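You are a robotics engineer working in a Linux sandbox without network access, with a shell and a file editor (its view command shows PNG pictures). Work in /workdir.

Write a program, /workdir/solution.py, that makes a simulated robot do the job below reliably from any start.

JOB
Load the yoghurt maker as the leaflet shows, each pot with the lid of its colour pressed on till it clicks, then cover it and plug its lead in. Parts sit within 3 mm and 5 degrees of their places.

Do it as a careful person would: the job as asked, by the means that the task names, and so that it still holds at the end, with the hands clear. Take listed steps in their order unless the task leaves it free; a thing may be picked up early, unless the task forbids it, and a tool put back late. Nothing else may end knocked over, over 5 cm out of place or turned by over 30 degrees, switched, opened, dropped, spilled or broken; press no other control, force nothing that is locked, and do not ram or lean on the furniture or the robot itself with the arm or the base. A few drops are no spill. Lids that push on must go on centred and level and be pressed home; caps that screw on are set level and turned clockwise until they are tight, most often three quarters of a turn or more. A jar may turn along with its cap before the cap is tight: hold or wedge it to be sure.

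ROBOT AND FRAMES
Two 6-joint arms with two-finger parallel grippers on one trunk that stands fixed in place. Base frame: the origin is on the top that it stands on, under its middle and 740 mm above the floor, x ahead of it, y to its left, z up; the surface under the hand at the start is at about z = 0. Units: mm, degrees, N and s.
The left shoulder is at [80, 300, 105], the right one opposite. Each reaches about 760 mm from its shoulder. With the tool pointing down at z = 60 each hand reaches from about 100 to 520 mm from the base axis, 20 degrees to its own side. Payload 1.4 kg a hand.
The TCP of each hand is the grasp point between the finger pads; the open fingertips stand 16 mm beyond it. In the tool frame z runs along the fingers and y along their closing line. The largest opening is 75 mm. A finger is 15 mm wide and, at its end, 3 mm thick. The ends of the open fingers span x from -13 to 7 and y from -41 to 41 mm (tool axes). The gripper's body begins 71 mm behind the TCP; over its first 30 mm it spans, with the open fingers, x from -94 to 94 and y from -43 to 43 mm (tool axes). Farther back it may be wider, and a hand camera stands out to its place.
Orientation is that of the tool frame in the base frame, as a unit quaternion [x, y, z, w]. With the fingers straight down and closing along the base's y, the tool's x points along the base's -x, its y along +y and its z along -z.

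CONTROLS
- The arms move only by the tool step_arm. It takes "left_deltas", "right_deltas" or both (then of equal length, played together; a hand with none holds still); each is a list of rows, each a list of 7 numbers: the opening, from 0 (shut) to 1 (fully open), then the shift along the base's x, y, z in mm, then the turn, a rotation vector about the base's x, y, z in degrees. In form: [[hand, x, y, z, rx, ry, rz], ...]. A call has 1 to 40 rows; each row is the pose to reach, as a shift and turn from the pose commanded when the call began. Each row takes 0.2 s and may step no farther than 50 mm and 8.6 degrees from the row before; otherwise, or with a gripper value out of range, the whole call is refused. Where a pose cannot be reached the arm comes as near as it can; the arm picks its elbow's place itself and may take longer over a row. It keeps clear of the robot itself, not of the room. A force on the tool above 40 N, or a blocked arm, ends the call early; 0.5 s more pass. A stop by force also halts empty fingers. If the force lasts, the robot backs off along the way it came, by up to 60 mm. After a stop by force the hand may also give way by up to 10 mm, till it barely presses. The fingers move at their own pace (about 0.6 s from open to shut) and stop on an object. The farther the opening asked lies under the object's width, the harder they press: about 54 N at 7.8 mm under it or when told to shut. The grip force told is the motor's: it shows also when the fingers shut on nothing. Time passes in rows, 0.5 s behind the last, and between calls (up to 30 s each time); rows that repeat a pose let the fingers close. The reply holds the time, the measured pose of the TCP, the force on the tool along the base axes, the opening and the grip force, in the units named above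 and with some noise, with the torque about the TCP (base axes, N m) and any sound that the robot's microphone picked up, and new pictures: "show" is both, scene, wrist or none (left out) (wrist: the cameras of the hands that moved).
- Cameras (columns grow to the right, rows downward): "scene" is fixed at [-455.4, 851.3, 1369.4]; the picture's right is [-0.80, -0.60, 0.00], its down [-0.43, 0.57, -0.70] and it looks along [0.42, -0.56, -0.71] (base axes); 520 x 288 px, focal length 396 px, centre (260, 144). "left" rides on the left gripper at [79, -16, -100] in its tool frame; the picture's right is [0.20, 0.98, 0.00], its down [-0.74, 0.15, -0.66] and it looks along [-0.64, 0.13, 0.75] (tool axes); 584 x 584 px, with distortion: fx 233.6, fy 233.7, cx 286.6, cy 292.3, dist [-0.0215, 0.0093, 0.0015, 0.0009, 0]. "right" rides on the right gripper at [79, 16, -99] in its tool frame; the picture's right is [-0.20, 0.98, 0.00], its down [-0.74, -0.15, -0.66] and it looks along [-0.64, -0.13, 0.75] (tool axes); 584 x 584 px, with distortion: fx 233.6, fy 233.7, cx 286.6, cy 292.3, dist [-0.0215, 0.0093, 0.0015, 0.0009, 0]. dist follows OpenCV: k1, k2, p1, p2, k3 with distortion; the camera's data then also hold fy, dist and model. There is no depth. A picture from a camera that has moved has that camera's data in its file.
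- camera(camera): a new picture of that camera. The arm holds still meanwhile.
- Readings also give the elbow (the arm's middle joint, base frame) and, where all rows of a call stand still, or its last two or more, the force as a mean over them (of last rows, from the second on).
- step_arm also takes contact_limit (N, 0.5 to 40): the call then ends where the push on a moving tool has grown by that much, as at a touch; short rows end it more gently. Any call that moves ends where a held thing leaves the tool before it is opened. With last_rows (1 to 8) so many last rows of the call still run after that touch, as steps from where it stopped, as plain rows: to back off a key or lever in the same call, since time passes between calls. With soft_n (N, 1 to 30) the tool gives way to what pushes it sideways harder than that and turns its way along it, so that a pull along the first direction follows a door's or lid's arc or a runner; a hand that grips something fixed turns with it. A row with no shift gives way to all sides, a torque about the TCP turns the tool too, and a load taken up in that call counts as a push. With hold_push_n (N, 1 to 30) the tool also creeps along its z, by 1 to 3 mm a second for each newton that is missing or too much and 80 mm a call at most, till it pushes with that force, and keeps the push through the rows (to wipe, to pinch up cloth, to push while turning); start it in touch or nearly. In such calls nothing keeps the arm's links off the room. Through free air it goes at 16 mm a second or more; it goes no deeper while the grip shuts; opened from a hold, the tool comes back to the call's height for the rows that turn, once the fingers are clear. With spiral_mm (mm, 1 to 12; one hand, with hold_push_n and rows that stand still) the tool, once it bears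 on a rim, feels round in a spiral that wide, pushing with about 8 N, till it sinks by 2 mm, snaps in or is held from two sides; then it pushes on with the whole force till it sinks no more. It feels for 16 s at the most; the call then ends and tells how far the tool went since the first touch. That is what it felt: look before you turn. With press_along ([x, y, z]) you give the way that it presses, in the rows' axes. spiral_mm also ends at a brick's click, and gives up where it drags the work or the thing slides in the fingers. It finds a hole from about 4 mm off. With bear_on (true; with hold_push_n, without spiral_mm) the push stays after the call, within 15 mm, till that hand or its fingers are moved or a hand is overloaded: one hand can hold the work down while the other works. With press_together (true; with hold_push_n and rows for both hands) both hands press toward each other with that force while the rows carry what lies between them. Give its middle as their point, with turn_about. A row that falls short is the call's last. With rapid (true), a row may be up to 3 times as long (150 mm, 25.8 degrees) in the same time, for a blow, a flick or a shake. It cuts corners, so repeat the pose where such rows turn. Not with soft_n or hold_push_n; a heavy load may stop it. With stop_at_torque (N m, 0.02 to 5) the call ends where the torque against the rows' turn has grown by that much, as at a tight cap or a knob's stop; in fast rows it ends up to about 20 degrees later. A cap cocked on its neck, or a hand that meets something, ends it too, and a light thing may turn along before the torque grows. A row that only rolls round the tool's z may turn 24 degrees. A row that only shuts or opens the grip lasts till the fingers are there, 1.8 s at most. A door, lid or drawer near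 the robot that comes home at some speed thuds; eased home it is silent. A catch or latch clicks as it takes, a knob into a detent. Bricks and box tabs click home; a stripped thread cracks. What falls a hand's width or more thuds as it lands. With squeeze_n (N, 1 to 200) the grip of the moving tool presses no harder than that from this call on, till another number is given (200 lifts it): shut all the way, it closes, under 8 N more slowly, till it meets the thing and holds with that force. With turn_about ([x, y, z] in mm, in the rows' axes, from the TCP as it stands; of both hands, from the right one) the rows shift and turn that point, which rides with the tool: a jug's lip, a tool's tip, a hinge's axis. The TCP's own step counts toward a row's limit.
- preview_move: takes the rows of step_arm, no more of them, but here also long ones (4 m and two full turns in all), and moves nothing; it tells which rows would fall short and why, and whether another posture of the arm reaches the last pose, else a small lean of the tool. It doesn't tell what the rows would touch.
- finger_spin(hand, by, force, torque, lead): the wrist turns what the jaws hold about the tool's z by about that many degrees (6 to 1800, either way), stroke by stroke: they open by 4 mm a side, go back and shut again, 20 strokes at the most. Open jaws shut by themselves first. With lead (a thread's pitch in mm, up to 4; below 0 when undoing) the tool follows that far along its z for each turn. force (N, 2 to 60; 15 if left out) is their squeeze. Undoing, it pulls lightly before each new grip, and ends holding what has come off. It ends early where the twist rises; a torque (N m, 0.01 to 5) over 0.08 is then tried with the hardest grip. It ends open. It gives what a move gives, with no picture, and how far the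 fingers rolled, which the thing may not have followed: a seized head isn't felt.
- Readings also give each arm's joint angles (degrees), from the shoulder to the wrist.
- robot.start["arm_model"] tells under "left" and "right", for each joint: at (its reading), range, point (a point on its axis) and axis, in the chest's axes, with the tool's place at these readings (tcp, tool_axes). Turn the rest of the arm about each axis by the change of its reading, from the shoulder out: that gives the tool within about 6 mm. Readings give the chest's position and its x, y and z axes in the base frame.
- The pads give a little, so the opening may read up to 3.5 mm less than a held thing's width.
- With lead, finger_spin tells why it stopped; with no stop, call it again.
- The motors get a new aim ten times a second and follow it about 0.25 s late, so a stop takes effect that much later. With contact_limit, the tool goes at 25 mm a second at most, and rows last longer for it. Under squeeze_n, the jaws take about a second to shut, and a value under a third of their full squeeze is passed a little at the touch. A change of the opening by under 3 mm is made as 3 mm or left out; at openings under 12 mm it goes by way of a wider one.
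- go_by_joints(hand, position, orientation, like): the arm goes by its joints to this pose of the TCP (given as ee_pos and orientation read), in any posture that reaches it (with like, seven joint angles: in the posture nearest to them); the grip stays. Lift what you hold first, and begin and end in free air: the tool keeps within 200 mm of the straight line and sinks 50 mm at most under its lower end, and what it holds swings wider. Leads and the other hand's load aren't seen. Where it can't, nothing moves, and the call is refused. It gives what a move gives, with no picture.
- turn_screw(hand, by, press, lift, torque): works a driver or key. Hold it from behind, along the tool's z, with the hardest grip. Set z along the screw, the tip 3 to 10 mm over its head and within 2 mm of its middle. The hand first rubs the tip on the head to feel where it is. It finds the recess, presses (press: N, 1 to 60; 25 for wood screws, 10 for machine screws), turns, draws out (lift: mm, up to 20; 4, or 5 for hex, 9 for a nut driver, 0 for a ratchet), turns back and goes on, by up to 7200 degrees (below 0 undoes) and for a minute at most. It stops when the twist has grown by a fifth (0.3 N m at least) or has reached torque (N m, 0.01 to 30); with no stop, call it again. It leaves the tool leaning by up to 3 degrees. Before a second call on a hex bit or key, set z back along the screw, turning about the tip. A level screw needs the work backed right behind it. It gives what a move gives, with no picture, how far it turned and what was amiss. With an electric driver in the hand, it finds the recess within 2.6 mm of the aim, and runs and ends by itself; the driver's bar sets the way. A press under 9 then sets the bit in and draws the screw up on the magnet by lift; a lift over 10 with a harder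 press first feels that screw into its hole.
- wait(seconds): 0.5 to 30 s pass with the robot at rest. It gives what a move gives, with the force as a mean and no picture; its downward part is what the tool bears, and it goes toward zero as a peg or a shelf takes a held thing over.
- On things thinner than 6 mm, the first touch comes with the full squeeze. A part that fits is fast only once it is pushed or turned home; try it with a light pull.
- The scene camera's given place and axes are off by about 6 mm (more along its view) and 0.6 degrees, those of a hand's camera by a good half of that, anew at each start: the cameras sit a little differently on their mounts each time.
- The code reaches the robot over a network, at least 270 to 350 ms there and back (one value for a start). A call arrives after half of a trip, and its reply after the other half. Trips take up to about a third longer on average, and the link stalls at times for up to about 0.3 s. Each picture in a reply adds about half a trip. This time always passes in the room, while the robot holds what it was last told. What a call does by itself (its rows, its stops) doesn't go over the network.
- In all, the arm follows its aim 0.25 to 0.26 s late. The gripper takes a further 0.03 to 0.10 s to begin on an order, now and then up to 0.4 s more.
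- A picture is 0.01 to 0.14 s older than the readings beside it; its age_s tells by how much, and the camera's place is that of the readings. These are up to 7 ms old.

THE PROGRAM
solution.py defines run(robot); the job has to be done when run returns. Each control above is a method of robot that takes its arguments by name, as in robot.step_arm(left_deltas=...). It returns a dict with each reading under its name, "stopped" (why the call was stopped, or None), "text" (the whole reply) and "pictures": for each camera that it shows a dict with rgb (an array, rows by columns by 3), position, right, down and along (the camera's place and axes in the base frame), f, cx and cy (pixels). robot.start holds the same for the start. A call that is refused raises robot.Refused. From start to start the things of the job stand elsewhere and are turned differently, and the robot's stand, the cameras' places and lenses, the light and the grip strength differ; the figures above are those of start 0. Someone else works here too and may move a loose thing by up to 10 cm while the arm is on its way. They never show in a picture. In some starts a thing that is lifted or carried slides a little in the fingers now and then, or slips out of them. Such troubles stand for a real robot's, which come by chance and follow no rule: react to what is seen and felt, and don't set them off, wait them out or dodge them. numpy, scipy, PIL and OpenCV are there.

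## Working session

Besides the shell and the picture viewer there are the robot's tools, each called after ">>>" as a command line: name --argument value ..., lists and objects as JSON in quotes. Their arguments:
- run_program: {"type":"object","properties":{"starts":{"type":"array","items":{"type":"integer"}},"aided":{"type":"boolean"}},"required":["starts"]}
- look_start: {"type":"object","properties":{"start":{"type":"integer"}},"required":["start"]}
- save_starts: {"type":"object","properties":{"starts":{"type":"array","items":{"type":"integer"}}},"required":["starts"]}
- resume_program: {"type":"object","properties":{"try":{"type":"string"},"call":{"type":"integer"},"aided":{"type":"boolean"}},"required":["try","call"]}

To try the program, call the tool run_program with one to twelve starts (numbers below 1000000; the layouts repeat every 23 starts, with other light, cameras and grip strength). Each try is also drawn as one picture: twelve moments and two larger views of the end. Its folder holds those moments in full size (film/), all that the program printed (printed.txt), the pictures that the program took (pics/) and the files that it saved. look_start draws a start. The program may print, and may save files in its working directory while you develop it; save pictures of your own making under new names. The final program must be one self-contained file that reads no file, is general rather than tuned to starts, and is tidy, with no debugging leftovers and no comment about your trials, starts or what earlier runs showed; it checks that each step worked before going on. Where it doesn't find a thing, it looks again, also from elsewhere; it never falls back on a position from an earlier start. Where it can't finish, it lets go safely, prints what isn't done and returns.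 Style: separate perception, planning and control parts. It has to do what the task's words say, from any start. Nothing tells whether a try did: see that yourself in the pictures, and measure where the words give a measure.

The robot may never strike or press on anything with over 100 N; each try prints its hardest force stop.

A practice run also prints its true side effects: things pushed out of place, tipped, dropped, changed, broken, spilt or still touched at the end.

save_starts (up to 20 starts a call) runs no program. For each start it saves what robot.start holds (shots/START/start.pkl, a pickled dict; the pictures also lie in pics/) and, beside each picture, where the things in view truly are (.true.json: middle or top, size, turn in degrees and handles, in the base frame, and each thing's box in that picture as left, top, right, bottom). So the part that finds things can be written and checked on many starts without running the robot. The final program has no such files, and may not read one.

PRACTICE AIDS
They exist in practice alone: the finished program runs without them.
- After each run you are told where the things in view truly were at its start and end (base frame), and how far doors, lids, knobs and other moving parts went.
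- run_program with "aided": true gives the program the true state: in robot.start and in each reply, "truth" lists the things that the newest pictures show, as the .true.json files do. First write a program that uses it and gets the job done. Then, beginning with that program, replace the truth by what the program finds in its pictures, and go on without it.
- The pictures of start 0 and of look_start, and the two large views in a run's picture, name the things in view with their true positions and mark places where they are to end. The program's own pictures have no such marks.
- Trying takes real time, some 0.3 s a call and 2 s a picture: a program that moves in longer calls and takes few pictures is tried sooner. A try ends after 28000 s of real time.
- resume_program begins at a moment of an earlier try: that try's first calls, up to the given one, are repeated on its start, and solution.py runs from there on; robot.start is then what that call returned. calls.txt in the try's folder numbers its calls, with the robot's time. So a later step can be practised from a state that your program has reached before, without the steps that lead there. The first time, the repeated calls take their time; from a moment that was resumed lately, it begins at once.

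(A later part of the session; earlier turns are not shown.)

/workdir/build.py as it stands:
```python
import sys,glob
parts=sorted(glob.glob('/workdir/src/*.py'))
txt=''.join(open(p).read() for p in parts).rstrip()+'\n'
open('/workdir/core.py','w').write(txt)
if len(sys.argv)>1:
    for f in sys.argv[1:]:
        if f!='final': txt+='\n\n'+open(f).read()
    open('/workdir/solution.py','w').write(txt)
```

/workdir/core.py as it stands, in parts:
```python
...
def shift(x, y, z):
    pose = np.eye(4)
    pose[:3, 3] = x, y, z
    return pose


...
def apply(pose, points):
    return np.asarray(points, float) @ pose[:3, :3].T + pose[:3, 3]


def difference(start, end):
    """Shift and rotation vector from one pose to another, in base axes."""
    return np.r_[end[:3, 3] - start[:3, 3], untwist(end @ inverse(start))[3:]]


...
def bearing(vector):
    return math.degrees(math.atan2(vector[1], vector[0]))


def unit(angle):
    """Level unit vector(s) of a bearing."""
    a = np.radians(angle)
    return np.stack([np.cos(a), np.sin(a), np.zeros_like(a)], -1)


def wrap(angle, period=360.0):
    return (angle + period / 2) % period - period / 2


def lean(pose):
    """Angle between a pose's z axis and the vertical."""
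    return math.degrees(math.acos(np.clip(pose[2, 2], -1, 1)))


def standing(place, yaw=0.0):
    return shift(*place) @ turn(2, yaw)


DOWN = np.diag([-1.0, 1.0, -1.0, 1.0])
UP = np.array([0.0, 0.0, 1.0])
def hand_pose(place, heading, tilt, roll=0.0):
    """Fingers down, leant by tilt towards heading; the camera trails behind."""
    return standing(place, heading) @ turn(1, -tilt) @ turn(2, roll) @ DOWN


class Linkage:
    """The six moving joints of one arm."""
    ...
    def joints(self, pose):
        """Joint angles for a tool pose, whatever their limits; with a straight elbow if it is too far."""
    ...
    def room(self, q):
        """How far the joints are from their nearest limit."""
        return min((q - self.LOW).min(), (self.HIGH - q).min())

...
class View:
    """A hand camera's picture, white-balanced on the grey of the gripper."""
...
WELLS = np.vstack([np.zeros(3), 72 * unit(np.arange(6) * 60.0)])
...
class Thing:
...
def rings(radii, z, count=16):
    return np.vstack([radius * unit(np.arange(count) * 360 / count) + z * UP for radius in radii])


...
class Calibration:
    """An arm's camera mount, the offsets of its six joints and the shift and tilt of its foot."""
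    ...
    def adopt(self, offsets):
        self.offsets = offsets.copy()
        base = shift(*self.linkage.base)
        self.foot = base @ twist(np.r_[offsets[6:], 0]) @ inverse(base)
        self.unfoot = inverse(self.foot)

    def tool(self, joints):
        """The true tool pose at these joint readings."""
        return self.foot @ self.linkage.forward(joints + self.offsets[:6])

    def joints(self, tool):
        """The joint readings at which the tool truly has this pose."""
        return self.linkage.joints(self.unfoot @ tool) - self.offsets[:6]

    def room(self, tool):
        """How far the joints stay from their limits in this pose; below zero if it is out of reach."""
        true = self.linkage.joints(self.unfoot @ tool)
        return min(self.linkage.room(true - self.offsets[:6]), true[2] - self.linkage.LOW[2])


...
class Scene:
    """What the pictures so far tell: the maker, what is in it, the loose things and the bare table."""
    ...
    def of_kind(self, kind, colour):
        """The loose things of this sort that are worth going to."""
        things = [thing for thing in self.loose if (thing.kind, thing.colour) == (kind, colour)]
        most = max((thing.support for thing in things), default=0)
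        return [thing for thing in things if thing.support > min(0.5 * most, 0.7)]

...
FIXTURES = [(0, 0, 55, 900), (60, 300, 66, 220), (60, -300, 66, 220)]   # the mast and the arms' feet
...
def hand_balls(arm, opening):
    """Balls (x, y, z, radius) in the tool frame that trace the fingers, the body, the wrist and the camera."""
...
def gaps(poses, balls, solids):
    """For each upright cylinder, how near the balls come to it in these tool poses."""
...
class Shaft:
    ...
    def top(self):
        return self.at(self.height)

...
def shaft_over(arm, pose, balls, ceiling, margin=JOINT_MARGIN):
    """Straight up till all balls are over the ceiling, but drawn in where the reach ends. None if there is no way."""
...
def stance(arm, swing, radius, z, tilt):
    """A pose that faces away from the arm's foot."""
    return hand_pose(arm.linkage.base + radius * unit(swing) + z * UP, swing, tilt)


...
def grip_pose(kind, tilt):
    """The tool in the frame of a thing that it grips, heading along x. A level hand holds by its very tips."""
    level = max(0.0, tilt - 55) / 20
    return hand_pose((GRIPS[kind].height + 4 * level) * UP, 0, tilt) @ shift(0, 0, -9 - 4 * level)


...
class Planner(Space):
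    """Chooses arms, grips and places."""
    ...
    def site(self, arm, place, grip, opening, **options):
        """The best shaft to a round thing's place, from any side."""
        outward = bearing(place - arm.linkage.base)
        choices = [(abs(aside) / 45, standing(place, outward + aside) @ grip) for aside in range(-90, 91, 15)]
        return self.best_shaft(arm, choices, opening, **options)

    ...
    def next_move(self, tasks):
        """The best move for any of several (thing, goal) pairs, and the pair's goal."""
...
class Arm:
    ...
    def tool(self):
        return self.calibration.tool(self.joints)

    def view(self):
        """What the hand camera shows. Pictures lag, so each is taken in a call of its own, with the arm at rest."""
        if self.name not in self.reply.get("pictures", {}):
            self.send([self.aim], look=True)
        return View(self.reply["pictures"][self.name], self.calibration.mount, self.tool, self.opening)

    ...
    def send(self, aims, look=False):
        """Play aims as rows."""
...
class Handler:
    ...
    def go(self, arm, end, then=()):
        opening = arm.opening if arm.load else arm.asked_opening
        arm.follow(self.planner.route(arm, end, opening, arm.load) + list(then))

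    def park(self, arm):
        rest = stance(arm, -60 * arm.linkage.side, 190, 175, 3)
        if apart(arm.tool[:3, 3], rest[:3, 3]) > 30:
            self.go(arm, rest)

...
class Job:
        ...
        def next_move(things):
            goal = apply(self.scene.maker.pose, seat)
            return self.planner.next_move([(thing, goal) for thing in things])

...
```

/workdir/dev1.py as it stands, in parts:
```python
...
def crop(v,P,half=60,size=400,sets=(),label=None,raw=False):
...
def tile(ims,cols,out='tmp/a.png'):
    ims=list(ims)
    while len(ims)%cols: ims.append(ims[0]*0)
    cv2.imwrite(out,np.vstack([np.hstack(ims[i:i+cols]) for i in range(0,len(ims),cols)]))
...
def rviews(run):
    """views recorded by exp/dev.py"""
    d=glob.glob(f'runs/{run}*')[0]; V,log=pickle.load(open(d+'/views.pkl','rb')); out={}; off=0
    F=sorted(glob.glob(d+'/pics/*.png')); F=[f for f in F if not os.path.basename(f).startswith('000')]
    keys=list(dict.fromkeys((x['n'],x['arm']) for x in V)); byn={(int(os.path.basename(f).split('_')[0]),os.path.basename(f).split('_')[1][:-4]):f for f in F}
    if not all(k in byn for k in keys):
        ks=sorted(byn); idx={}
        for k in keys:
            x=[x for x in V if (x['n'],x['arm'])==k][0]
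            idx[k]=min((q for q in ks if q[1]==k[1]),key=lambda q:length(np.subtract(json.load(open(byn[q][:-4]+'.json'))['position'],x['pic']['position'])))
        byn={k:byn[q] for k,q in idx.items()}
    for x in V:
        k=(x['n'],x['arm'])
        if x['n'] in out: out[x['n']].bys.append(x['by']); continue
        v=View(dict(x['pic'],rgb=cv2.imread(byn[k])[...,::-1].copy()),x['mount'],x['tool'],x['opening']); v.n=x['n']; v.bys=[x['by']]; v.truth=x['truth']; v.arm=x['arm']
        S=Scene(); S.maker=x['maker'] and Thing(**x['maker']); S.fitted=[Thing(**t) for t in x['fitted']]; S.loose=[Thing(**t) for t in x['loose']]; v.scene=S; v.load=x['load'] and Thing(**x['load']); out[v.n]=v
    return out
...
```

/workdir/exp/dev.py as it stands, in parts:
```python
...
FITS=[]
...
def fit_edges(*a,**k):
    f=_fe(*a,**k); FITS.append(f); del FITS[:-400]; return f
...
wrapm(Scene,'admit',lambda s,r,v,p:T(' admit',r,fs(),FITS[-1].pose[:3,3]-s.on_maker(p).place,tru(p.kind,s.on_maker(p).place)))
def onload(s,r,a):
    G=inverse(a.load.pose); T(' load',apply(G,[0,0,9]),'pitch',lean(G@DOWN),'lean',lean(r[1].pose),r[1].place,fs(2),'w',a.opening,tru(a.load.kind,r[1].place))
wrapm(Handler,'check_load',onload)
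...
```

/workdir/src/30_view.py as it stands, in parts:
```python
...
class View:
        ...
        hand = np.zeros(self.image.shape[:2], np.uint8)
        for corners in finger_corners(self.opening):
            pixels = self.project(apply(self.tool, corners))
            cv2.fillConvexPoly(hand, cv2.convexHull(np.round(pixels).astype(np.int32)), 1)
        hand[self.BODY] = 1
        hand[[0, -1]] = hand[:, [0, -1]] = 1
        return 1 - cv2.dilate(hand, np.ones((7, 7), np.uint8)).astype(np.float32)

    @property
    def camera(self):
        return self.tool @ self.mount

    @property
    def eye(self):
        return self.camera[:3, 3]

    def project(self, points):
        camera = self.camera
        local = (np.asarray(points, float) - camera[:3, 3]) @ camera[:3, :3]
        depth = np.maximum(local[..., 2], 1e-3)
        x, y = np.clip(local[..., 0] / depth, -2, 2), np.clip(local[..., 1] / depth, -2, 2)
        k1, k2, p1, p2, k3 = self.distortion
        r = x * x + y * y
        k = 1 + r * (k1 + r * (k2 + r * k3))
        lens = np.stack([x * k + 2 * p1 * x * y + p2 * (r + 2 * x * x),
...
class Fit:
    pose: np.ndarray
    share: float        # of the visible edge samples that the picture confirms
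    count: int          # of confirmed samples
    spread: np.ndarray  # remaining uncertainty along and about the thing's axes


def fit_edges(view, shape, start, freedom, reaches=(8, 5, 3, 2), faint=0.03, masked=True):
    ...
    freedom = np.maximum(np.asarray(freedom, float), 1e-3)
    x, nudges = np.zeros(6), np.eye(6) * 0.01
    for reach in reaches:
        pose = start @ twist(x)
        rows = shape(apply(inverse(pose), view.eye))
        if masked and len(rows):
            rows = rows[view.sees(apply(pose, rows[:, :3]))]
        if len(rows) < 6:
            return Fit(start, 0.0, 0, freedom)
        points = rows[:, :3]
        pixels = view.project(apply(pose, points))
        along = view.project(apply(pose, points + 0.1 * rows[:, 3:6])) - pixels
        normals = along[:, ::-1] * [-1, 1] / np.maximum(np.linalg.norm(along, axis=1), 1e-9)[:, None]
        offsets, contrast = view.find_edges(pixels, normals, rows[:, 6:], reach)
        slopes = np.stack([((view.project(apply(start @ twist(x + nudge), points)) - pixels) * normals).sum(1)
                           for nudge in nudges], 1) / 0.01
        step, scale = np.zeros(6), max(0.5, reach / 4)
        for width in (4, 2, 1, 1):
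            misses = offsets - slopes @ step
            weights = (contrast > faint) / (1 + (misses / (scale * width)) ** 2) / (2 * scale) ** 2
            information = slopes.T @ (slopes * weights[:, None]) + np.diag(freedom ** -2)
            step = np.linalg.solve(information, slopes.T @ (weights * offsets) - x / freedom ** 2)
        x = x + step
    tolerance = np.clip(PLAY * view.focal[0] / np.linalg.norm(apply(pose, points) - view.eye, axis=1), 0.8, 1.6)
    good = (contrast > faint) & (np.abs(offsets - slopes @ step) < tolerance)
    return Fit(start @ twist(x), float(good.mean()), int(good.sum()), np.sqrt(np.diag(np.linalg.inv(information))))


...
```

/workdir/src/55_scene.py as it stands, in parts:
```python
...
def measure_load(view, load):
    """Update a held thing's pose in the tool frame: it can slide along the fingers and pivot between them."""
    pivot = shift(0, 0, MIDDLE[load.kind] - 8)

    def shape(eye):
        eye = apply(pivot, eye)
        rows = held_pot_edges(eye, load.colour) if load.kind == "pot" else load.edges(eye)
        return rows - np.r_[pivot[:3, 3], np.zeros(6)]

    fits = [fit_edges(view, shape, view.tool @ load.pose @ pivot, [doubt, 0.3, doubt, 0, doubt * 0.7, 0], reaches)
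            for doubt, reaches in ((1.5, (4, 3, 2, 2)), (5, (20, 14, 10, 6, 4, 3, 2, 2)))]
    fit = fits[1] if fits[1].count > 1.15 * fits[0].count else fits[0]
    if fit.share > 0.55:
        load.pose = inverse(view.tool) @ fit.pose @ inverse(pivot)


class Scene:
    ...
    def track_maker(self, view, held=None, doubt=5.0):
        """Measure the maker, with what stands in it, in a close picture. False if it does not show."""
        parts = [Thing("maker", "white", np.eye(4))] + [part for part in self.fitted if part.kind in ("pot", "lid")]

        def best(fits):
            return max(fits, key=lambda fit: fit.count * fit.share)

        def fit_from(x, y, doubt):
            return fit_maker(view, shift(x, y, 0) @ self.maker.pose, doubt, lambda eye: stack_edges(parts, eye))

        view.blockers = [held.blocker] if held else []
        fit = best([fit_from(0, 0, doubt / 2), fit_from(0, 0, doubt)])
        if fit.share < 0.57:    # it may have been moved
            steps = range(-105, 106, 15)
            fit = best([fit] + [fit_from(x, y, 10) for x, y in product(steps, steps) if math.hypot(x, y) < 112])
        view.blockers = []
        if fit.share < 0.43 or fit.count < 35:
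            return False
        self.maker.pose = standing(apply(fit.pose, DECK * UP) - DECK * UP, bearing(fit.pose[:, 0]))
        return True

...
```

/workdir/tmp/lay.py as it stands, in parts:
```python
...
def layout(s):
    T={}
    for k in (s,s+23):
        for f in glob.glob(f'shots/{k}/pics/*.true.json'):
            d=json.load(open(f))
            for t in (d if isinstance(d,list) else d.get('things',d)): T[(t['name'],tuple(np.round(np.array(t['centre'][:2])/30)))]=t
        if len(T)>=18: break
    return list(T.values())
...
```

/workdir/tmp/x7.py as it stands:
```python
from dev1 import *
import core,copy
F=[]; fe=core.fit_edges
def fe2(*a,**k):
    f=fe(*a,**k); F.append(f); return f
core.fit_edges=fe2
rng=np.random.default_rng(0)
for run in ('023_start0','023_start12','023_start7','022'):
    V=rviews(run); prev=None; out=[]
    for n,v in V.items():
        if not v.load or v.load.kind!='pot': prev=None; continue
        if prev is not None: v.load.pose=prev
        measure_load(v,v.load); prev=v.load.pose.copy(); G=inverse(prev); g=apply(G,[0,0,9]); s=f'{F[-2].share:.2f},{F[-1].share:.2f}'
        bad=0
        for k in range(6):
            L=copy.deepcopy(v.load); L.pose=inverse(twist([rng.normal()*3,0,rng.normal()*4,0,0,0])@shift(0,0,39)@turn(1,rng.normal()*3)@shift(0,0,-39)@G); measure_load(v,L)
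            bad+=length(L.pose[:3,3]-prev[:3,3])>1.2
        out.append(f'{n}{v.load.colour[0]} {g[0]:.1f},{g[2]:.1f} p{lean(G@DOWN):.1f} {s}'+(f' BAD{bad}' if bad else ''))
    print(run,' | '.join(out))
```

```bash
cd /workdir && python3 - <<'E'
p='src/55_scene.py'; s=open(p).read()
a=s.index("    fits = [fit_edges(view, shape, view.tool @ load.pose @ pivot"); b=s.index("    if fit.share > 0.55:\n        load.pose")
s=s[:a]+'''    def fit_from(x, z, doubt, reaches):
        start = view.tool @ load.pose @ pivot @ shift(x, 0, z)
        return fit_edges(view, shape, start, [doubt, 0.3, doubt, 0, doubt, 0], reaches)

    kept = fit_from(0, 0, 1.5, (4, 3, 2, 2))
    slid = best_fit(fit_from(x, z, 3, (8, 5, 3, 2, 2)) for x, z in product((-8, -4, 0, 4, 8), (-12, -8, -4, 0, 4)))
    fit = slid if slid.score > 1.15 * kept.score else kept
'''+s[b:]
s=s.replace('''        def best(fits):
            return max(fits, key=lambda fit: fit.count * fit.share)

''','').replace("fit = best([","fit = best_fit([")
open(p,'w').write(s)
p='src/30_view.py'; s=open(p).read()
s=s.replace('''    spread: np.ndarray  # remaining uncertainty along and about the thing's axes
''','''
    @property
    def score(self):
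        return self.share * self.count


def best_fit(fits):
    return max(fits, key=lambda fit: fit.score)
''').replace("return Fit(start, 0.0, 0, freedom)","return Fit(start, 0.0, 0)").replace(", int(good.sum()), np.sqrt(np.diag(np.linalg.inv(information))))",", int(good.sum()))")
open(p,'w').write(s)
p='exp/dev.py'; s=open(p).read()
s=s.replace("def onload(s,r,a):\n","_ml=measure_load\ndef measure_load(v,l):\n    del FITS[:]; _ml(v,l); FITS[1:]=[best_fit(FITS[1:])]\ndef onload(s,r,a):\n")
open(p,'w').write(s)
E
grep -n "spread" src/*.py | head; sed -i 's/s=f.{F\[-2\].share:.2f},{F\[-1\].share:.2f}./s=f"{F[-26].share:.2f},{best_fit(F[-25:]).share:.2f}"/; s/range(6)/range(3)/' tmp/x7.py; time ./py tmp/x7.py; cat tmp/p0.py | head -60
```

```text
src/65_plan.py:88:        spread = []
src/65_plan.py:90:            if len(spread) < 12 and all(apart(spot, other) > 40 for other in spread):
src/65_plan.py:91:                spread.append(spot)
src/65_plan.py:92:        return spread
023_start0 128w -1.0,37.8 p14.7 0.98,0.98 | 135w -1.1,37.9 p14.7 0.98,0.98 | 164w -1.7,39.7 p15.2 0.98,0.98 | 170w -1.7,39.7 p15.3 0.98,0.98 | 201w -1.6,38.5 p14.5 0.98,0.98 | 205w -1.7,38.5 p14.5 0.98,0.98
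023_start12 159w 2.2,39.8 p15.6 0.91,0.94 | 161w 2.1,39.9 p15.6 0.98,1.00 | 167w 2.1,40.0 p15.7 1.00,1.00 | 200w -0.8,38.8 p14.6 0.92,0.94 | 202w -0.8,38.9 p14.5 0.96,0.98 | 208w -0.8,39.0 p14.6 1.00,1.00 | 238w 0.0,39.8 p20.3 0.93,0.94 | 240w -0.1,40.0 p20.4 0.89,0.89 BAD2 | 242w -0.2,40.0 p20.4 0.94,0.96 | 245w -0.3,40.1 p20.5 0.96,0.96 | 275p 0.2,36.7 p34.6 0.36,0.91 | 277p -0.1,36.8 p34.6 0.96,0.96 | 279p -0.1,36.7 p34.5 0.95,0.95 | 281p -0.2,36.8 p34.4 0.89,0.93 | 312p 0.1,38.4 p0.9 0.91,0.96 | 315p -0.1,38.5 p0.6 0.85,0.88 | 317p -0.0,38.5 p0.4 0.85,0.85 | 320p -0.6,40.0 p1.1 0.85,0.91 BAD2 | 353p 0.7,38.9 p15.7 0.96,0.98 | 355p 0.6,39.0 p15.9 1.00,1.00 | 357p 0.6,39.0 p15.8 0.94,0.96 | 363p 0.6,39.0 p15.7 0.92,0.94 | 394y 0.5,38.4 p15.7 0.98,1.00 | 396y 0.4,38.5 p15.8 0.98,0.98 | 398y 0.4,38.5 p15.8 0.92,0.96 | 401y 0.3,38.4 p15.5 0.94,0.96 | 429y 0.8,38.0 p15.6 0.98,1.00 | 431y 0.9,37.9 p15.5 0.98,0.98 | 437y 0.9,37.9 p15.8 0.96,1.00 | 465y 0.6,37.8 p14.9 0.98,0.98 | 467y 0.8,37.6 p14.8 0.96,0.96 | 473y 0.8,37.7 p15.1 0.96,0.98 | 500y 1.1,37.5 p15.7 0.98,0.98 | 502y 1.2,37.2 p15.7 1.00,1.00 | 506y 1.1,37.5 p15.8 0.96,1.00
023_start7 45w -0.2,38.8 p25.4 0.93,0.93 | 47w -0.3,39.0 p25.7 0.69,0.73 | 49w -0.4,38.9 p25.4 0.87,0.89 | 51w -0.6,39.0 p25.2 1.00,0.98 | 80p 0.2,39.4 p15.0 0.94,0.96 | 82p 1.5,42.2 p14.8 0.96,0.98 BAD1 | 84p 1.5,42.2 p14.4 0.85,0.84 BAD2 | 86p 1.5,42.1 p14.1 0.89,0.91 | 116p 0.2,38.6 p14.9 0.91,0.92 | 118p 0.1,38.7 p14.9 0.94,0.94 | 120p 0.1,38.7 p14.8 0.98,0.98 | 123p 0.1,38.7 p14.8 0.96,0.96
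022 27w -0.1,38.6 p15.6 1.00,1.00 | 28w -0.2,38.7 p15.7 0.96,0.96 | 29w -0.2,38.6 p15.5 0.96,0.95 | 31w -0.1,38.6 p15.6 0.91,0.95 | 55p 1.5,37.4 p14.8 0.96,0.98 | 56p 1.5,37.3 p14.8 0.94,0.94 | 57p 1.4,37.4 p14.8 0.90,0.92 | 61p 1.4,37.4 p14.7 0.92,0.96 | 90p 0.5,39.4 p19.4 0.89,0.91 | 91p 0.5,39.5 p19.6 0.96,0.96 | 92p 0.5,39.6 p19.6 0.94,0.96 | 95p 0.5,39.6 p19.6 0.96,0.96 | 130p -1.2,36.4 p19.3 0.94,0.96 | 131p -0.9,36.2 p19.4 0.92,0.94 | 132p -0.8,36.1 p19.3 0.92,0.94 | 135p -0.9,36.2 p19.4 0.94,0.96 | 161y 1.0,38.1 p14.8 0.96,0.98 | 162y 0.9,38.2 p14.7 0.98,0.98 | 163y 1.0,38.1 p14.7 1.00,1.00 | 166y 1.1,38.1 p14.7 0.96,0.96 | 191y 0.4,37.2 p15.8 0.98,1.00 | 192y 0.2,37.4 p15.7 0.96,0.96 | 193y 0.3,37.3 p15.6 0.94,0.94 | 197y 0.2,37.4 p15.6 0.98,1.00 | 229y 0.4,37.8 p20.1 0.94,0.94 | 230y 0.6,37.6 p20.1 0.98,0.98 | 231y 0.6,37.6 p20.1 0.98,1.00 | 234y 0.6,37.7 p20.1 0.98,0.98
from dev1 import *
sys.path.insert(0,'tmp'); from lay import layout
ex=pickle.load(open('runs/011_start1/cal.pkl','rb'))
class FA:
    def __init__(s,n):
        s.name=n; s.linkage=Linkage(n); s.calibration=Calibration(s.linkage); s.calibration.mount=ex['mount'][n=='right']; s.tool=stance(s,-60*s.linkage.side,190,175,3)
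CO=dict(quince='yellow',damson='purple',plain='white')
def scene_of(s):
    S=Scene()
    for t in layout(s):
        n=t['name'].split(); P=np.r_[t['centre'][:2],0]
        if 'maker' in n: S.maker=Thing('maker','white',standing(apply(standing(P,t['yaw']+180),[-9.5,-4.2,0]),t['yaw']+180))
        elif 'lid' in n: S.loose.append(Thing('lid',n[0],standing(P),2,2))
        elif 'pot' in n: S.loose.append(Thing('pot',CO[n[0]],standing(P),2,2))
        elif 'cover' in n: S.loose.append(Thing('cover','green',standing(P),2,2))
    m=S.maker
    pl=standing((227,430,0),180) if s==12 else standing(m.place+(72,186,0),135) if s in(7,9,13,14,21,22) else standing((277,-120,0),180)
    S.loose.append(Thing('plug','dark',pl,2,2)); S.bare[:]=(GRID[...,0]>0)&(GRID[...,0]<700)&(abs(GRID[...,1])<500)
    return S
def desc(a,p): 
    return f"t{lean(p@DOWN):.0f}/{wrap(bearing(np.cross(p[:3,1],UP))-bearing(p[:3,3]-a.linkage.base)):.0f}"
def sim(s,S=None):
    S=S or scene_of(s); A=[FA('left'),FA('right')]; P=Planner(S,A); out=[]; t0=time.time()
    plug=S.of_kind('plug','dark')[0]
    try: ang=P.maker_turn(plug)
    except Trouble as e: ang=0; out.append('NOTURN')
    out.append(f'turn{ang}')
    n=math.ceil(abs(ang)/45)
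    for i in range(n):
        try: m=P.stroke(ang/n); out.append(f's{m.cost:.1f}')
        except Trouble: out.append('NOSTROKE')
        S.maker.pose=S.maker.pose@turn(2,ang/n)
    def go(a,sh,op,load=None):
        try: P.route(a,sh.top,op,load)
        except Trouble: out.append('NOROUTE')
        a.tool=sh.top
    for kind,z,L in (('pot',WELL_FLOOR,LEAFLET),('lid',LID_SEAT,LEAFLET),('cover',DECK,[('green',0)])):
        for c,w in L:
            seat=WELLS[w]+z*UP; goal=apply(S.maker.pose,seat); tag=''
            if not S.of_kind(kind,c): continue
            for k in range(5):
                m=P.next_move([(t,goal) for t in S.of_kind(kind,c)])
                if m is None: out.append(f'{tag}NONE:{kind}{c}{[t.place[:2] for t in S.of_kind(kind,c)]}'); break
                go(m.arm,m.pick,75)
                if m.action=='drag': m.thing.pose=standing(m.thing.place+.85*(m.goal-m.thing.place)); tag+='D'; continue
                load=replace(m.thing,pose=pose_in_hand(m.pick.pose,m.thing)); S.lifted(m.thing); d=P.drop_site(m.arm,load,m.goal); go(m.arm,d,54,load)
                if m.action=='fit':
                    S.fitted.append(replace(m.thing,pose=standing(seat))); out.append(f'{tag}{lean(m.pick.pose@DOWN):.0f}'+(f'({m.cost:.0f})' if m.cost>7 else '')); break
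                m.thing.pose=standing(m.goal); S.loose.append(m.thing); tag+=f'{m.arm.name[0]}{lean(m.pick.pose@DOWN):.0f}>'
        out.append('|')
    m=P.plugging(plug,S.maker.pose); out.append(f'plug {m.arm.name[0]} {desc(m.arm,m.pick.pose)} c{m.cost:.1f}' if m else 'NOPLUG')
    print(s,' '.join(out),f'{time.time()-t0:.0f}s',flush=True)
if __name__=='__main__':
    for s in map(int,sys.argv[1:]): sim(s)
real	1m17.672s
user	1m14.657s
sys	0m2.945s
```

```bash
cd /workdir && cat >> dev1.py <<'E'
class FakeArm:
    def __init__(s,n,st):
        s.name=n; s.linkage=Linkage(n); s.calibration=Calibration(s.linkage); s.calibration.adopt(st[0]); s.calibration.mount=st[1]
        s.tool=s.calibration.tool(s.linkage.joints(st[2])); s.load=None
def state(run,i):
    st=pickle.loads(pickle.load(open(glob.glob(f'runs/{run}*')[0]+'/states.pkl','rb'))[i]); S=Scene()
    for k,v in st['scene'].items(): setattr(S,k,[Thing(**t) for t in v] if k in('loose','fitted') else Thing(**v) if k=='maker' else v)
    A=[FakeArm(n,a) for n,a in zip(('left','right'),st['arms'])]
    return S,A,Planner(S,A)
def desc(a,p): return f"t{lean(p@DOWN):.0f}/{wrap(bearing(np.cross(p[:3,1],UP))-bearing(p[:3,3]-a.linkage.base)):.0f}"
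E
cat > tmp/x8.py <<'E'
from dev1 import *
S,A,P=state('023_start7',5); goal=apply(S.maker.pose,WELLS[6]+24*UP)
m=P.next_move([(t,goal) for t in S.of_kind('pot','purple')]); a=m.arm
print(m.action,a.name,m.thing.place,desc(a,m.pick.pose),m.cost,m.pick.top[:3,3],a.calibration.joints(m.pick.top))
balls=hand_balls(a,75); print(gaps([m.pick.top],balls,FIXTURES))
for t in (0,15,30):
    pk=P.site(A[1],m.thing.place,grip_pose('pot',t),75,without=[None]); print('right',t,pk and (desc(A[1],pk.pose),pk.cost))
S,A,P=state('023_start4',2); t=S.of_kind('pot','white')[0]; a=A[1]; print(t.place,t.error)
for tilt in (0,-5,-10,-15,-20,10):
  for aside in (0,45,90,-90,135,180):
    pose=standing(t.place,bearing(t.place-a.linkage.base)+aside)@grip_pose('pot',tilt); b=hand_balls(a,75)
    sh=shaft_over(a,pose,b,118)
    print(tilt,aside,a.calibration.joints(pose).round(),round(a.calibration.room(pose)),sh is not None,gaps([pose],b,FIXTURES+S.maker.solids).round())
E
./py tmp/x8.py; cat tmp/lay.py; ./py - <<'E'
import sys; sys.path.insert(0,'tmp')
from lay import layout
import numpy as np
for s in range(23):
    o=[]
    for t in layout(s):
        c=np.array(t['centre'][:2]); 
        for b in ((60,300),(60,-300),(0,0)):
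            d=np.linalg.norm(c-b)
            if d<(175 if b[0] else 150): o.append(f"{t['name'].split()[0]} {t['name'].split()[-1]} {c} {d:.0f}{'m' if not b[0] else ''}")
    print(s,o)
E
```

```text
fit left [ 75.77 -84.99   0.  ] t10/75 3.830690751572012 [ 74.24 -84.65 134.89] [ 85.91  26.05  67.99  80.   100.43  71.55]
[  5.91 256.32  88.85]
right 0 ('t0/-75', np.float64(2.4218139954658904))
right 15 None
right 30 ('t30/31', np.float64(0.7341080957721904))
[ 164.78 -316.53    0.  ] 3.213142550459783
0 0 [ -8. -26. 142.  63.  92.   2.] 25 True [226. 500. -59.  38. 141.  31.]
0 45 [  5. -28. 144.  64.  92. -30.] 24 True [239. 481. -26.  29. 140.  25.]
0 90 [ 14. -36. 147.  68.  92. -65.] 20 False [202. 457. -18.  24. 142.  11.]
0 -90 [-31. -36. 147.  68.  92.  70.] 20 False [229. 466. -18.  26. 167.  14.]
0 135 [  15.  -46.  150.   75.   91. -110.] 8 False [204. 456. -43.  30. 163.  16.]
0 180 [  -7.  -52.  151.   80.   92. -177.] -59 False [216. 486. -54.  56. 172.  43.]
-5 0 [ -8. -20. 140.  64.  92.   2.] 24 False [230. 502. -50.  34. 134.  28.]
-5 45 [  8. -23. 142.  65.  94. -27.] 23 False [239. 479. -27.  26. 129.  23.]
-5 90 [ 21. -33. 147.  68.  96. -59.] 20 False [195. 448. -19.  23. 134.  10.]
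-5 -90 [-37. -33. 147.  68.  87.  63.] 20 False [236. 476. -19.  27. 174.  14.]
-5 135 [ 25. -48. 151.  74.  96. -99.] 14 False [195. 448. -47.  30. 163.  16.]
-5 180 [  -7.  -59.  153.   80.   92. -176.] -58 False [212. 484. -63.  57. 174.  43.]
-10 0 [ -8. -14. 138.  65.  92.   2.] 23 False [235. 504. -40.  30. 127.  24.]
-10 45 [ 10. -18. 140.  66.  96. -24.] 22 False [239. 476. -25.  22. 119.  20.]
-10 90 [ 27. -29. 146.  67. 100. -53.] 21 False [189. 440. -19.  23. 127.  10.]
-10 -90 [-43. -29. 146.  67.  84.  57.] 21 False [244. 486. -19.  27. 174.  14.]
-10 135 [ 36. -48. 153.  74. 101. -88.] 14 False [186. 440. -49.  31. 163.  16.]
-10 180 [  -6.  -67.  155.   81.   92. -176.] -58 False [209. 483. -66.  56. 174.  42.]
-15 0 [ -8.  -8. 135.  67.  91.   2.] 21 False [241. 506. -29.  26. 120.  21.]
-15 45 [ 12. -12. 138.  67.  98. -22.] 21 False [239. 474. -21.  18. 110.  17.]
-15 90 [ 31. -24. 146.  67. 103. -47.] 21 False [183. 433. -18.  21. 121.   9.]
-15 -90 [-48. -25. 146.  67.  80.  52.] 21 False [252. 497. -18.  27. 174.  14.]
-15 135 [ 47. -46. 154.  74. 106. -78.] 14 False [178. 434. -50.  31. 163.  16.]
-15 180 [  -4.  -75.  157.   82.   93. -174.] -56 False [206. 482. -75.  56. 174.  42.]
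-20 0 [ -8.  -3. 133.  69.  91.   2.] 19 False [247. 508. -17.  21. 115.  18.]
-20 45 [ 14.  -7. 136.  68.  99. -20.] 20 False [239. 473. -16.  14. 102.  14.]
-20 90 [ 35. -19. 145.  67. 106. -42.] 21 False [178. 426. -17.  20. 115.   9.]
-20 -90 [-52. -20. 146.  67.  77.  47.] 21 False [261. 508. -17.  28. 173.  14.]
-20 135 [ 56. -43. 155.  74. 110. -67.] 14 False [164. 428. -50.  31. 163.  16.]
-20 180 [   9.  -82.  158.   84.   97. -162.] -44 False [204. 481. -86.  55. 173.  42.]
10 0 [ -8. -39. 147.  61.  92.   2.] 27 True [218. 496. -72.  45. 155.  35.]
10 45 [ -4. -39. 147.  63.  85. -38.] 25 True [239. 487. -21.  35. 161.  29.]
10 90 [ -1. -39. 147.  70.  82. -80.] 18 False [213. 471. -18.  25. 155.  12.]
10 -90 [-15. -39. 147.  70. 102.  85.] 18 False [217. 449. -18.  26. 151.  13.]
10 135 [  -3.  -39.  147.   77.   84. -127.] -9 False [219. 470. -34.  28. 162.  15.]
10 180 [  -8.  -39.  147.   81.   91. -177.] -59 False [223. 489. -39.  52. 165.  41.]
from dev1 import *
def layout(s):
    T={}
    for k in (s,s+23):
        for f in glob.glob(f'shots/{k}/pics/*.true.json'):
            d=json.load(open(f))
            for t in (d if isinstance(d,list) else d.get('things',d)): T[(t['name'],tuple(np.round(np.array(t['centre'][:2])/30)))]=t
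        if len(T)>=18: break
    return list(T.values())
if __name__=='__main__':
  for s in range(23):
    T=layout(s); g=lambda n:[t for t in T if n in t['name']]
    m=g('maker')[0]; c=apply(standing(m['centre'],m['yaw']+180),[-9.5,-4.2,0]); 
    print(s,'maker',np.round(c[:2]),'sock',wrap(m['yaw']+180),'cover',g('cover')[0]['centre'][:2],'plug',[(t['centre'][:2],t['yaw']) for t in g('plug')][:1],'lead',[t.get('corners',[0,0])[:2] for t in g('black lead')][:1])
0 ['purple lid [136. 213.] 116']
1 ['purple lid [136. 169.] 151', 'yellow lid [ 143. -206.] 125']
2 ['damson pot [ 160. -436.] 169', 'purple lid [178. 181.] 168', 'yellow lid [  45. -100.] 110m']
3 ['quince pot [ 168. -254.] 117', 'yellow lid [115. -67.] 133m']
4 ['plain pot [ 170. -315.] 111']
5 ['damson pot [  90. -455.] 158', 'quince pot [ 136. -214.] 115']
6 ['purple lid [ 75. 100.] 125m', 'yellow lid [  56. -102.] 116m']
7 ['damson pot [184. 212.] 152', 'damson pot [ 86. -82.] 119m', 'quince pot [ 29. 103.] 107m']
8 ['yellow lid [ 131. -399.] 122', 'purple lid [ 126. -206.] 115']
9 ['quince pot [138.   5.] 138m', 'quince pot [ 49. -88.] 101m']
10 ['damson pot [ 169. -310.] 109', 'purple lid [ 73. 136.] 165', 'purple lid [115. -45.] 123m', 'purple lid [ 138. -158.] 162']
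11 ['quince pot [ 153. -444.] 171', 'yellow lid [104.  56.] 118m']
12 ['damson pot [174. 257.] 122', 'quince pot [ 88. 137.] 165', 'yellow lid [ 120. -155.] 157']
13 ['plain pot [109. -18.] 110m']
14 ['plain pot [146.  33.] 150m', 'damson pot [148. 151.] 173', 'yellow lid [  99. -148.] 157']
15 ['yellow lid [ 162. -271.] 106']
16 ['plain pot [ 127. -432.] 148', 'purple lid [165. 184.] 156', 'purple lid [134. -39.] 140m']
17 ['plain pot [ 175. -343.] 123']
18 ['plain pot [ 180. -417.] 168', 'damson pot [ 176. -227.] 137', 'purple lid [130.  -2.] 130m']
19 ['purple lid [ 152. -221.] 121']
20 ['quince pot [ 129. -422.] 140']
21 ['plain pot [53. 83.] 98m']
22 ['damson pot [125.   3.] 125m']
```

```bash
cd /workdir && cat > exp/e12.py <<'E'
import pickle
def run(robot):
    J=Job(robot); L,R=J.arms; H=J.handler
    H.go(L,stance(L,60,190,175,3)); H.go(R,stance(R,0,190,175,3))
    out={}
    for kind in ('pot','lid'):
      for r in (95,105,115):
        for tilt in (0,15,30):
            row=''
            for aside in (0,15,30,45,60,75,90,105,120):
                pose=standing(R.linkage.base+r*unit(0),aside)@grip_pose(kind,tilt)
                o=robot.preview_move(right_deltas=[[1.0,*map(float,difference(R.aim,pose))]])
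                out[kind,r,tilt,aside]=o['text']; bad=[k for k in o if 'fall short' in k]
                row+='x' if bad else '.'
            print(kind,r,tilt,row)
    pickle.dump(out,open('prev.pkl','wb'))
    V=[]
    H.go(R,stance(R,-60,190,175,3))
    for P,hd,t in (((230,-60,150),-125,60),((200,-100,170),-125,35)):
        H.go(L,hand_pose(P,hd,t)); v=L.view(); V.append((v.picture,v.mount,v.tool,v.opening,R.joints))
    H.go(R,stance(R,-30,250,175,3)); L.send([L.aim]);  v=L.view(); V.append((v.picture,v.mount,v.tool,v.opening,R.joints))
    pickle.dump(V,open('v.pkl','wb'))
E
python3 build.py exp/e12.py
```

```text
(no output)
```

>>> run_program --starts '[4]' --aided true

```text
start 4: the program ran to its end; ended at 96 s after 173 calls; force stops 0; side effects: none; picture: runs/024_start4/film.png
truly, at the start (base frame, mm): yoghurt maker middle [352.0, -292.0, 26.0], turned -90.0 degrees; plain yoghurt pot middle [170.0, -315.0, 32.0], turned 54.0 degrees; damson yoghurt pot middle [165.0, -687.0, 32.0], turned 104.0 degrees; quince yoghurt pot middle [252.0, -481.0, 32.0], turned -87.0 degrees; damson yoghurt pot middle [509.0, -620.0, 32.0], turned -8.0 degrees; quince yoghurt pot middle [137.0, -503.0, 32.0], turned 89.0 degrees; damson yoghurt pot middle [555.0, -540.0, 32.0], turned -72.0 degrees; quince yoghurt pot middle [471.0, -469.0, 32.0], turned -76.0 degrees; clear cover middle [556.0, 63.0, 42.0], turned -94.0 degrees; white pot lid middle [355.0, 71.0, 8.0], turned -74.0 degrees; purple pot lid middle [168.0, -33.0, 8.0], turned 158.0 degrees; yellow pot lid middle [274.0, -55.0, 8.0], turned -116.0 degrees; purple pot lid middle [149.0, -127.0, 8.0], turned -153.0 degrees; yellow pot lid middle [361.0, -688.0, 8.0],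 turned 153.0 degrees; purple pot lid middle [328.0, 227.0, 8.0], turned -125.0 degrees; yellow pot lid middle [142.0, 118.0, 8.0], turned -148.0 degrees
truly, at the end (base frame, mm): yoghurt maker middle [352.0, -292.0, 26.0], turned -90.0 degrees; plain yoghurt pot middle [170.0, -315.0, 32.0], turned 54.0 degrees; damson yoghurt pot middle [165.0, -687.0, 32.0], turned 104.0 degrees; quince yoghurt pot middle [252.0, -481.0, 32.0], turned -87.0 degrees; damson yoghurt pot middle [509.0, -620.0, 32.0], turned -8.0 degrees; quince yoghurt pot middle [137.0, -503.0, 32.0], turned 89.0 degrees; damson yoghurt pot middle [555.0, -540.0, 32.0], turned -72.0 degrees; quince yoghurt pot middle [471.0, -469.0, 32.0], turned -76.0 degrees; clear cover middle [556.0, 63.0, 42.0], turned -94.0 degrees; white pot lid middle [355.0, 71.0, 8.0], turned -74.0 degrees; purple pot lid middle [168.0, -33.0, 8.0], turned 158.0 degrees; yellow pot lid middle [274.0, -55.0, 8.0], turned -116.0 degrees; purple pot lid middle [149.0, -127.0, 8.0], turned -153.0 degrees; yellow pot lid middle [361.0, -688.0, 8.0], turned 153.0 degrees; purple pot lid middle [328.0, 227.0, 8.0], turned -125.0 degrees; yellow pot lid middle [142.0, 118.0, 8.0], turned -148.0 degrees
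pot 95 0 xxxxxxxxx
pot 95 15 xxxxxxxxx
pot 95 30 xxxxxxxxx
pot 105 0 xxxxxxxxx
pot 105 15 xxxxxxxxx
pot 105 30 xxxxxxxxx
pot 115 0 xxx.xxxxx
pot 115 15 xxxxxxxxx
pot 115 30 xxxxxxxxx
lid 95 0 xxxxxxxxx
lid 95 15 xxxxxxxxx
lid 95 30 xxxxxxxxx
lid 105 0 xxxxxxxxx
lid 105 15 xxxxxxxxx
lid 105 30 xxxxxxxxx
lid 115 0 xxxxxxxxx
lid 115 15 xxxxxxxxx
lid 115 30 xxxxxxxxx
```

```bash
cd /workdir && cat > tmp/x9.py <<'E'
from dev1 import *
o=pickle.load(open('runs/024_start4/prev.pkl','rb'))
for k in [('pot',115,0,a) for a in (0,15,30,45,60,75,90,105,120)]+[('pot',105,0,a) for a in (45,60,90)]+[('lid',115,0,a) for a in (45,90)]: print(k,o[k].replace('\n',' | ')[:420])
V=pickle.load(open('runs/024_start4/v.pkl','rb')); ims=[]
for p,m,t,op,q in V:
    v=View(p,m,t,op); b=np.array([60,-300,0.])
    ims.append(crop(v,b+[0,0,80],130,640,[(b+rings((40,),z,40),(0,255,0)) for z in (0,60)]+[(b+rings((66,),z,40),(0,0,255)) for z in (105,)],raw=True))
tile(ims,3)
E
./py tmp/x9.py
```

```text
('pot', 115, 0, 0) right hand would fall short: row 1 (row 1: the arm would meet the robot's body; short by 35.0 mm and 1.0 degrees; no clear posture reaches the last pose from here; it does with the tool turned by [-30.0, 0.0, 0.0] degrees about the base axes)
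('pot', 115, 0, 15) right hand would fall short: row 1 (row 1: the arm would meet the robot's body; short by 39.0 mm and 4.0 degrees; no clear posture reaches the last pose from here; it does with the tool turned by [-8.0, 29.0, 0.0] degrees about the base axes)
('pot', 115, 0, 30) right hand would fall short: row 1 (row 1: the arm would meet the robot's body; short by 33.0 mm and 7.0 degrees; no clear posture reaches the last pose from here; it does with the tool turned by [4.0, 14.0, 0.0] degrees about the base axes)
('pot', 115, 0, 45) every row is in reach
('pot', 115, 0, 60) right hand would fall short: row 1 (row 1: the arm would meet the robot's body; short by 6.0 mm and 3.0 degrees; no clear posture reaches the last pose from here; it does with the tool turned by [-13.0, 7.0, 0.0] degrees about the base axes)
('pot', 115, 0, 75) right hand would fall short: row 1 (row 1: the arm would meet the robot's body; short by 18.0 mm and 9.0 degrees; no clear posture reaches the last pose from here; it does with the tool turned by [-8.0, 13.0, 0.0] degrees about the base axes)
('pot', 115, 0, 90) right hand would fall short: row 1 (row 1: the arm would meet the robot's body; short by 22.0 mm and 13.0 degrees; no clear posture reaches the last pose from here; it does with the tool turned by [0.0, 15.0, 0.0] degrees about the base axes)
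('pot', 115, 0, 105) right hand would fall short: row 1 (row 1: the arm would meet the robot's body; short by 21.0 mm and 15.0 degrees; no clear posture reaches the last pose from here; it does with the tool turned by [-4.0, 14.0, 0.0] degrees about the base axes)
('pot', 115, 0, 120) right hand would fall short: row 1 (row 1: the arm would meet the robot's body; short by 23.0 mm and 20.0 degrees; no clear posture reaches the last pose from here; it does with the tool turned by [-15.0, 26.0, 0.0] degrees about the base axes)
('pot', 105, 0, 45) right hand would fall short: row 1 (row 1: the arm would meet the robot's body; short by 29.0 mm and 9.0 degrees; no clear posture reaches the last pose from here; it does with the tool turned by [0.0, 15.0, 0.0] degrees about the base axes)
('pot', 105, 0, 60) right hand would fall short: row 1 (row 1: the arm would meet the robot's body; short by 16.0 mm and 6.0 degrees; no clear posture reaches the last pose from here; it does with the tool turned by [-4.0, 14.0, 0.0] degrees about the base axes)
('pot', 105, 0, 90) right hand would fall short: row 1 (row 1: the arm would meet the robot's body; short by 32.0 mm and 18.0 degrees; no clear posture reaches the last pose from here; it does with the tool turned by [-21.0, 21.0, 0.0] degrees about the base axes)
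('lid', 115, 0, 45) right hand would fall short: row 1 (row 1: the arm would meet the robot's body; short by 46.0 mm and 13.0 degrees; no clear posture reaches the last pose from here; it does with the tool turned by [0.0, 15.0, 0.0] degrees about the base axes)
('lid', 115, 0, 90) right hand would fall short: row 1 (row 1: the arm would meet the robot's body; short by 34.0 mm and 18.0 degrees; no clear posture reaches the last pose from here; it does with the tool turned by [0.0, 15.0, 0.0] degrees about the base axes)
```

View /workdir/tmp/a.png

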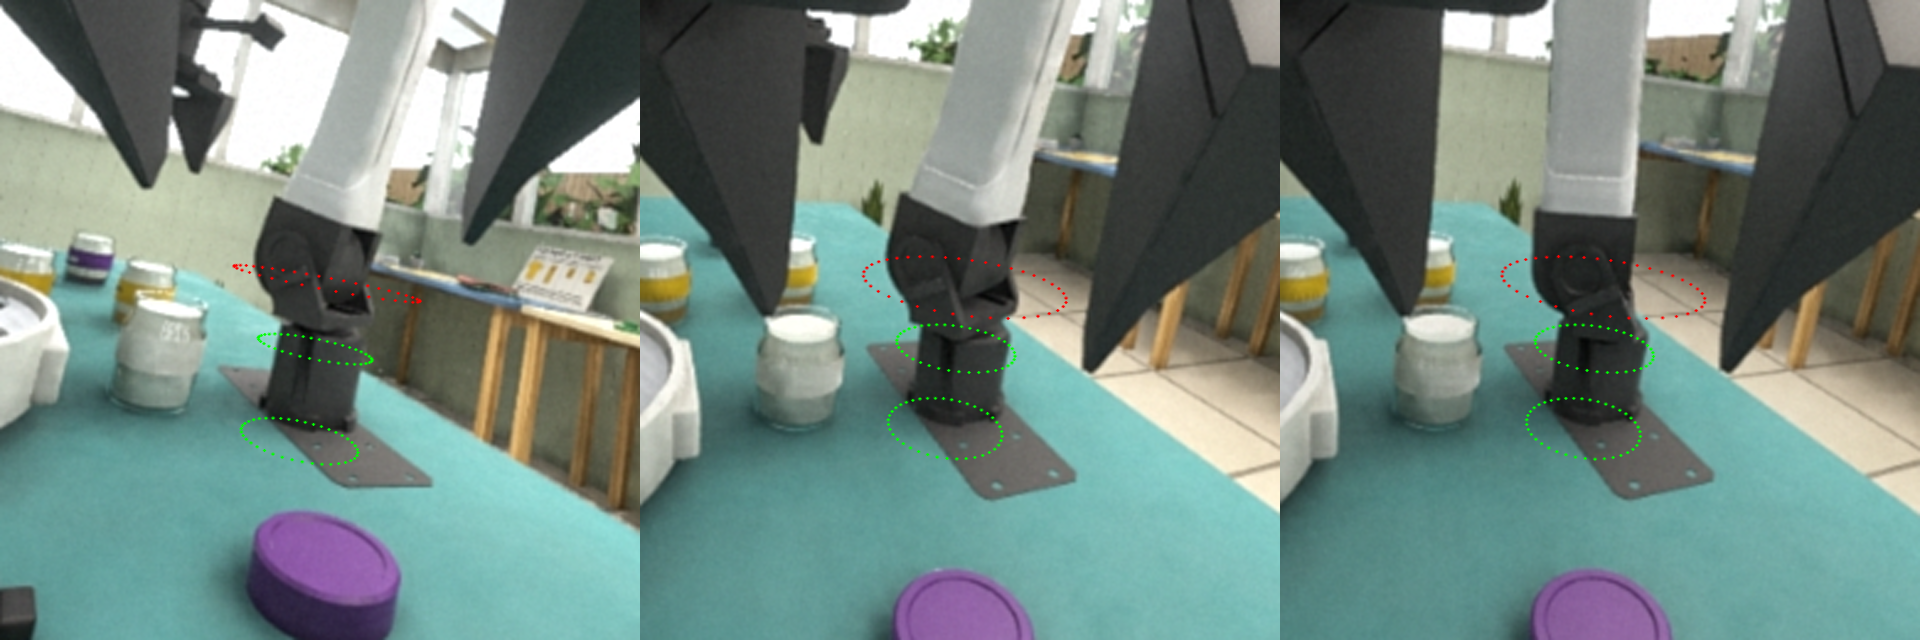

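```bash
cd /workdir && cat > exp/e13.py <<'E'
import pickle
def run(robot):
    J=Job(robot); L,R=J.arms; H=J.handler; rng=np.random.default_rng(1); out=[]
    def trial(a,o,tag,gen,n):
        k=0
        while k<n:
            pose=gen()
            if a.calibration.room(pose)<3: continue
            b=hand_balls(a,75); 
            if apply(pose,b[:,:3])[:,2].min()<2: continue
            g=gaps([pose],b,FIXTURES).min()
            if not -38<g<22: continue
            k+=1
            r=robot.preview_move(**{a.name+'_deltas':[[1.0,*map(float,difference(a.aim,pose))]]})
            out.append((tag,a.name,pose,o.joints,a.calibration.mount,r['text']))
        print(tag,sum('every row' in x[-1] for x in out[-n:]),n)
    def hz(): return rng.choice([12.5,39,rng.uniform(40,140)])
    def own(a): return lambda:(lambda s:standing(a.linkage.base+rng.uniform(100,185)*unit(s)+hz()*UP,s+rng.uniform(-100,100))@hand_pose((0,0,9),0,rng.uniform(-8,30)))(rng.uniform(-30,30))
    def near(a,c,r0,r1,s0,s1,t1,sd): 
        def f():
            P=np.array(c)+rng.uniform(r0,r1)*unit(rng.uniform(s0,s1)); return hand_pose(P+(hz()+7)*UP,bearing(P-a.linkage.base)+rng.uniform(-sd,sd),rng.uniform(0,t1))
        return f
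    H.park(L); H.go(R,stance(R,0,230,160,5)); trial(R,L,'ownR',own(R),320)
    H.go(R,stance(R,65,250,160,10)); trial(R,L,'mastR',near(R,(0,0,0),85,160,-85,70,45,90),160)
    H.go(R,stance(R,70,420,160,35)); trial(R,L,'otherR',near(R,(60,300,0),90,150,-80,20,62,45),200)
    H.park(R); H.go(L,stance(L,0,230,160,5)); trial(L,R,'ownL',own(L),120)
    H.go(L,stance(L,-70,420,160,35)); trial(L,R,'otherL',near(L,(60,-300,0),90,150,-25,80,62,45),160)
    H.go(L,hand_pose((260,100,130),-150,55)); v=L.view()
    pickle.dump((out,(v.picture,v.mount,v.tool,v.opening)),open('prev.pkl','wb'))
E
python3 build.py exp/e13.py
```

```text
(no output)
```

>>> run_program --starts '[4]' --aided true

```text
start 4: the program ran to its end; ended at 399 s after 971 calls; force stops 0; side effects: none; picture: runs/025_start4/film.png
truly, at the start (base frame, mm): yoghurt maker middle [352.0, -292.0, 26.0], turned -90.0 degrees; plain yoghurt pot middle [170.0, -315.0, 32.0], turned 54.0 degrees; damson yoghurt pot middle [165.0, -687.0, 32.0], turned 104.0 degrees; quince yoghurt pot middle [252.0, -481.0, 32.0], turned -87.0 degrees; damson yoghurt pot middle [509.0, -620.0, 32.0], turned -8.0 degrees; quince yoghurt pot middle [137.0, -503.0, 32.0], turned 89.0 degrees; damson yoghurt pot middle [555.0, -540.0, 32.0], turned -72.0 degrees; quince yoghurt pot middle [471.0, -469.0, 32.0], turned -76.0 degrees; clear cover middle [556.0, 63.0, 42.0], turned -94.0 degrees; white pot lid middle [355.0, 71.0, 8.0], turned -74.0 degrees; purple pot lid middle [168.0, -33.0, 8.0], turned 158.0 degrees; yellow pot lid middle [274.0, -55.0, 8.0], turned -116.0 degrees; purple pot lid middle [149.0, -127.0, 8.0], turned -153.0 degrees; yellow pot lid middle [361.0, -688.0, 8.0],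 turned 153.0 degrees; purple pot lid middle [328.0, 227.0, 8.0], turned -125.0 degrees; yellow pot lid middle [142.0, 118.0, 8.0], turned -148.0 degrees
truly, at the end (base frame, mm): yoghurt maker middle [352.0, -292.0, 26.0], turned -90.0 degrees; plain yoghurt pot middle [170.0, -315.0, 32.0], turned 54.0 degrees; damson yoghurt pot middle [165.0, -687.0, 32.0], turned 104.0 degrees; quince yoghurt pot middle [252.0, -481.0, 32.0], turned -87.0 degrees; damson yoghurt pot middle [509.0, -620.0, 32.0], turned -8.0 degrees; quince yoghurt pot middle [137.0, -503.0, 32.0], turned 89.0 degrees; damson yoghurt pot middle [555.0, -540.0, 32.0], turned -72.0 degrees; quince yoghurt pot middle [471.0, -469.0, 32.0], turned -76.0 degrees; clear cover middle [556.0, 63.0, 42.0], turned -94.0 degrees; white pot lid middle [355.0, 71.0, 8.0], turned -74.0 degrees; purple pot lid middle [168.0, -33.0, 8.0], turned 158.0 degrees; yellow pot lid middle [274.0, -55.0, 8.0], turned -116.0 degrees; purple pot lid middle [149.0, -127.0, 8.0], turned -153.0 degrees; yellow pot lid middle [361.0, -688.0, 8.0], turned 153.0 degrees; purple pot lid middle [328.0, 227.0, 8.0], turned -125.0 degrees; yellow pot lid middle [142.0, 118.0, 8.0], turned -148.0 degrees
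ownR 199 320
mastR 108 160
otherR 87 200
ownL 68 120
otherL 55 160
```

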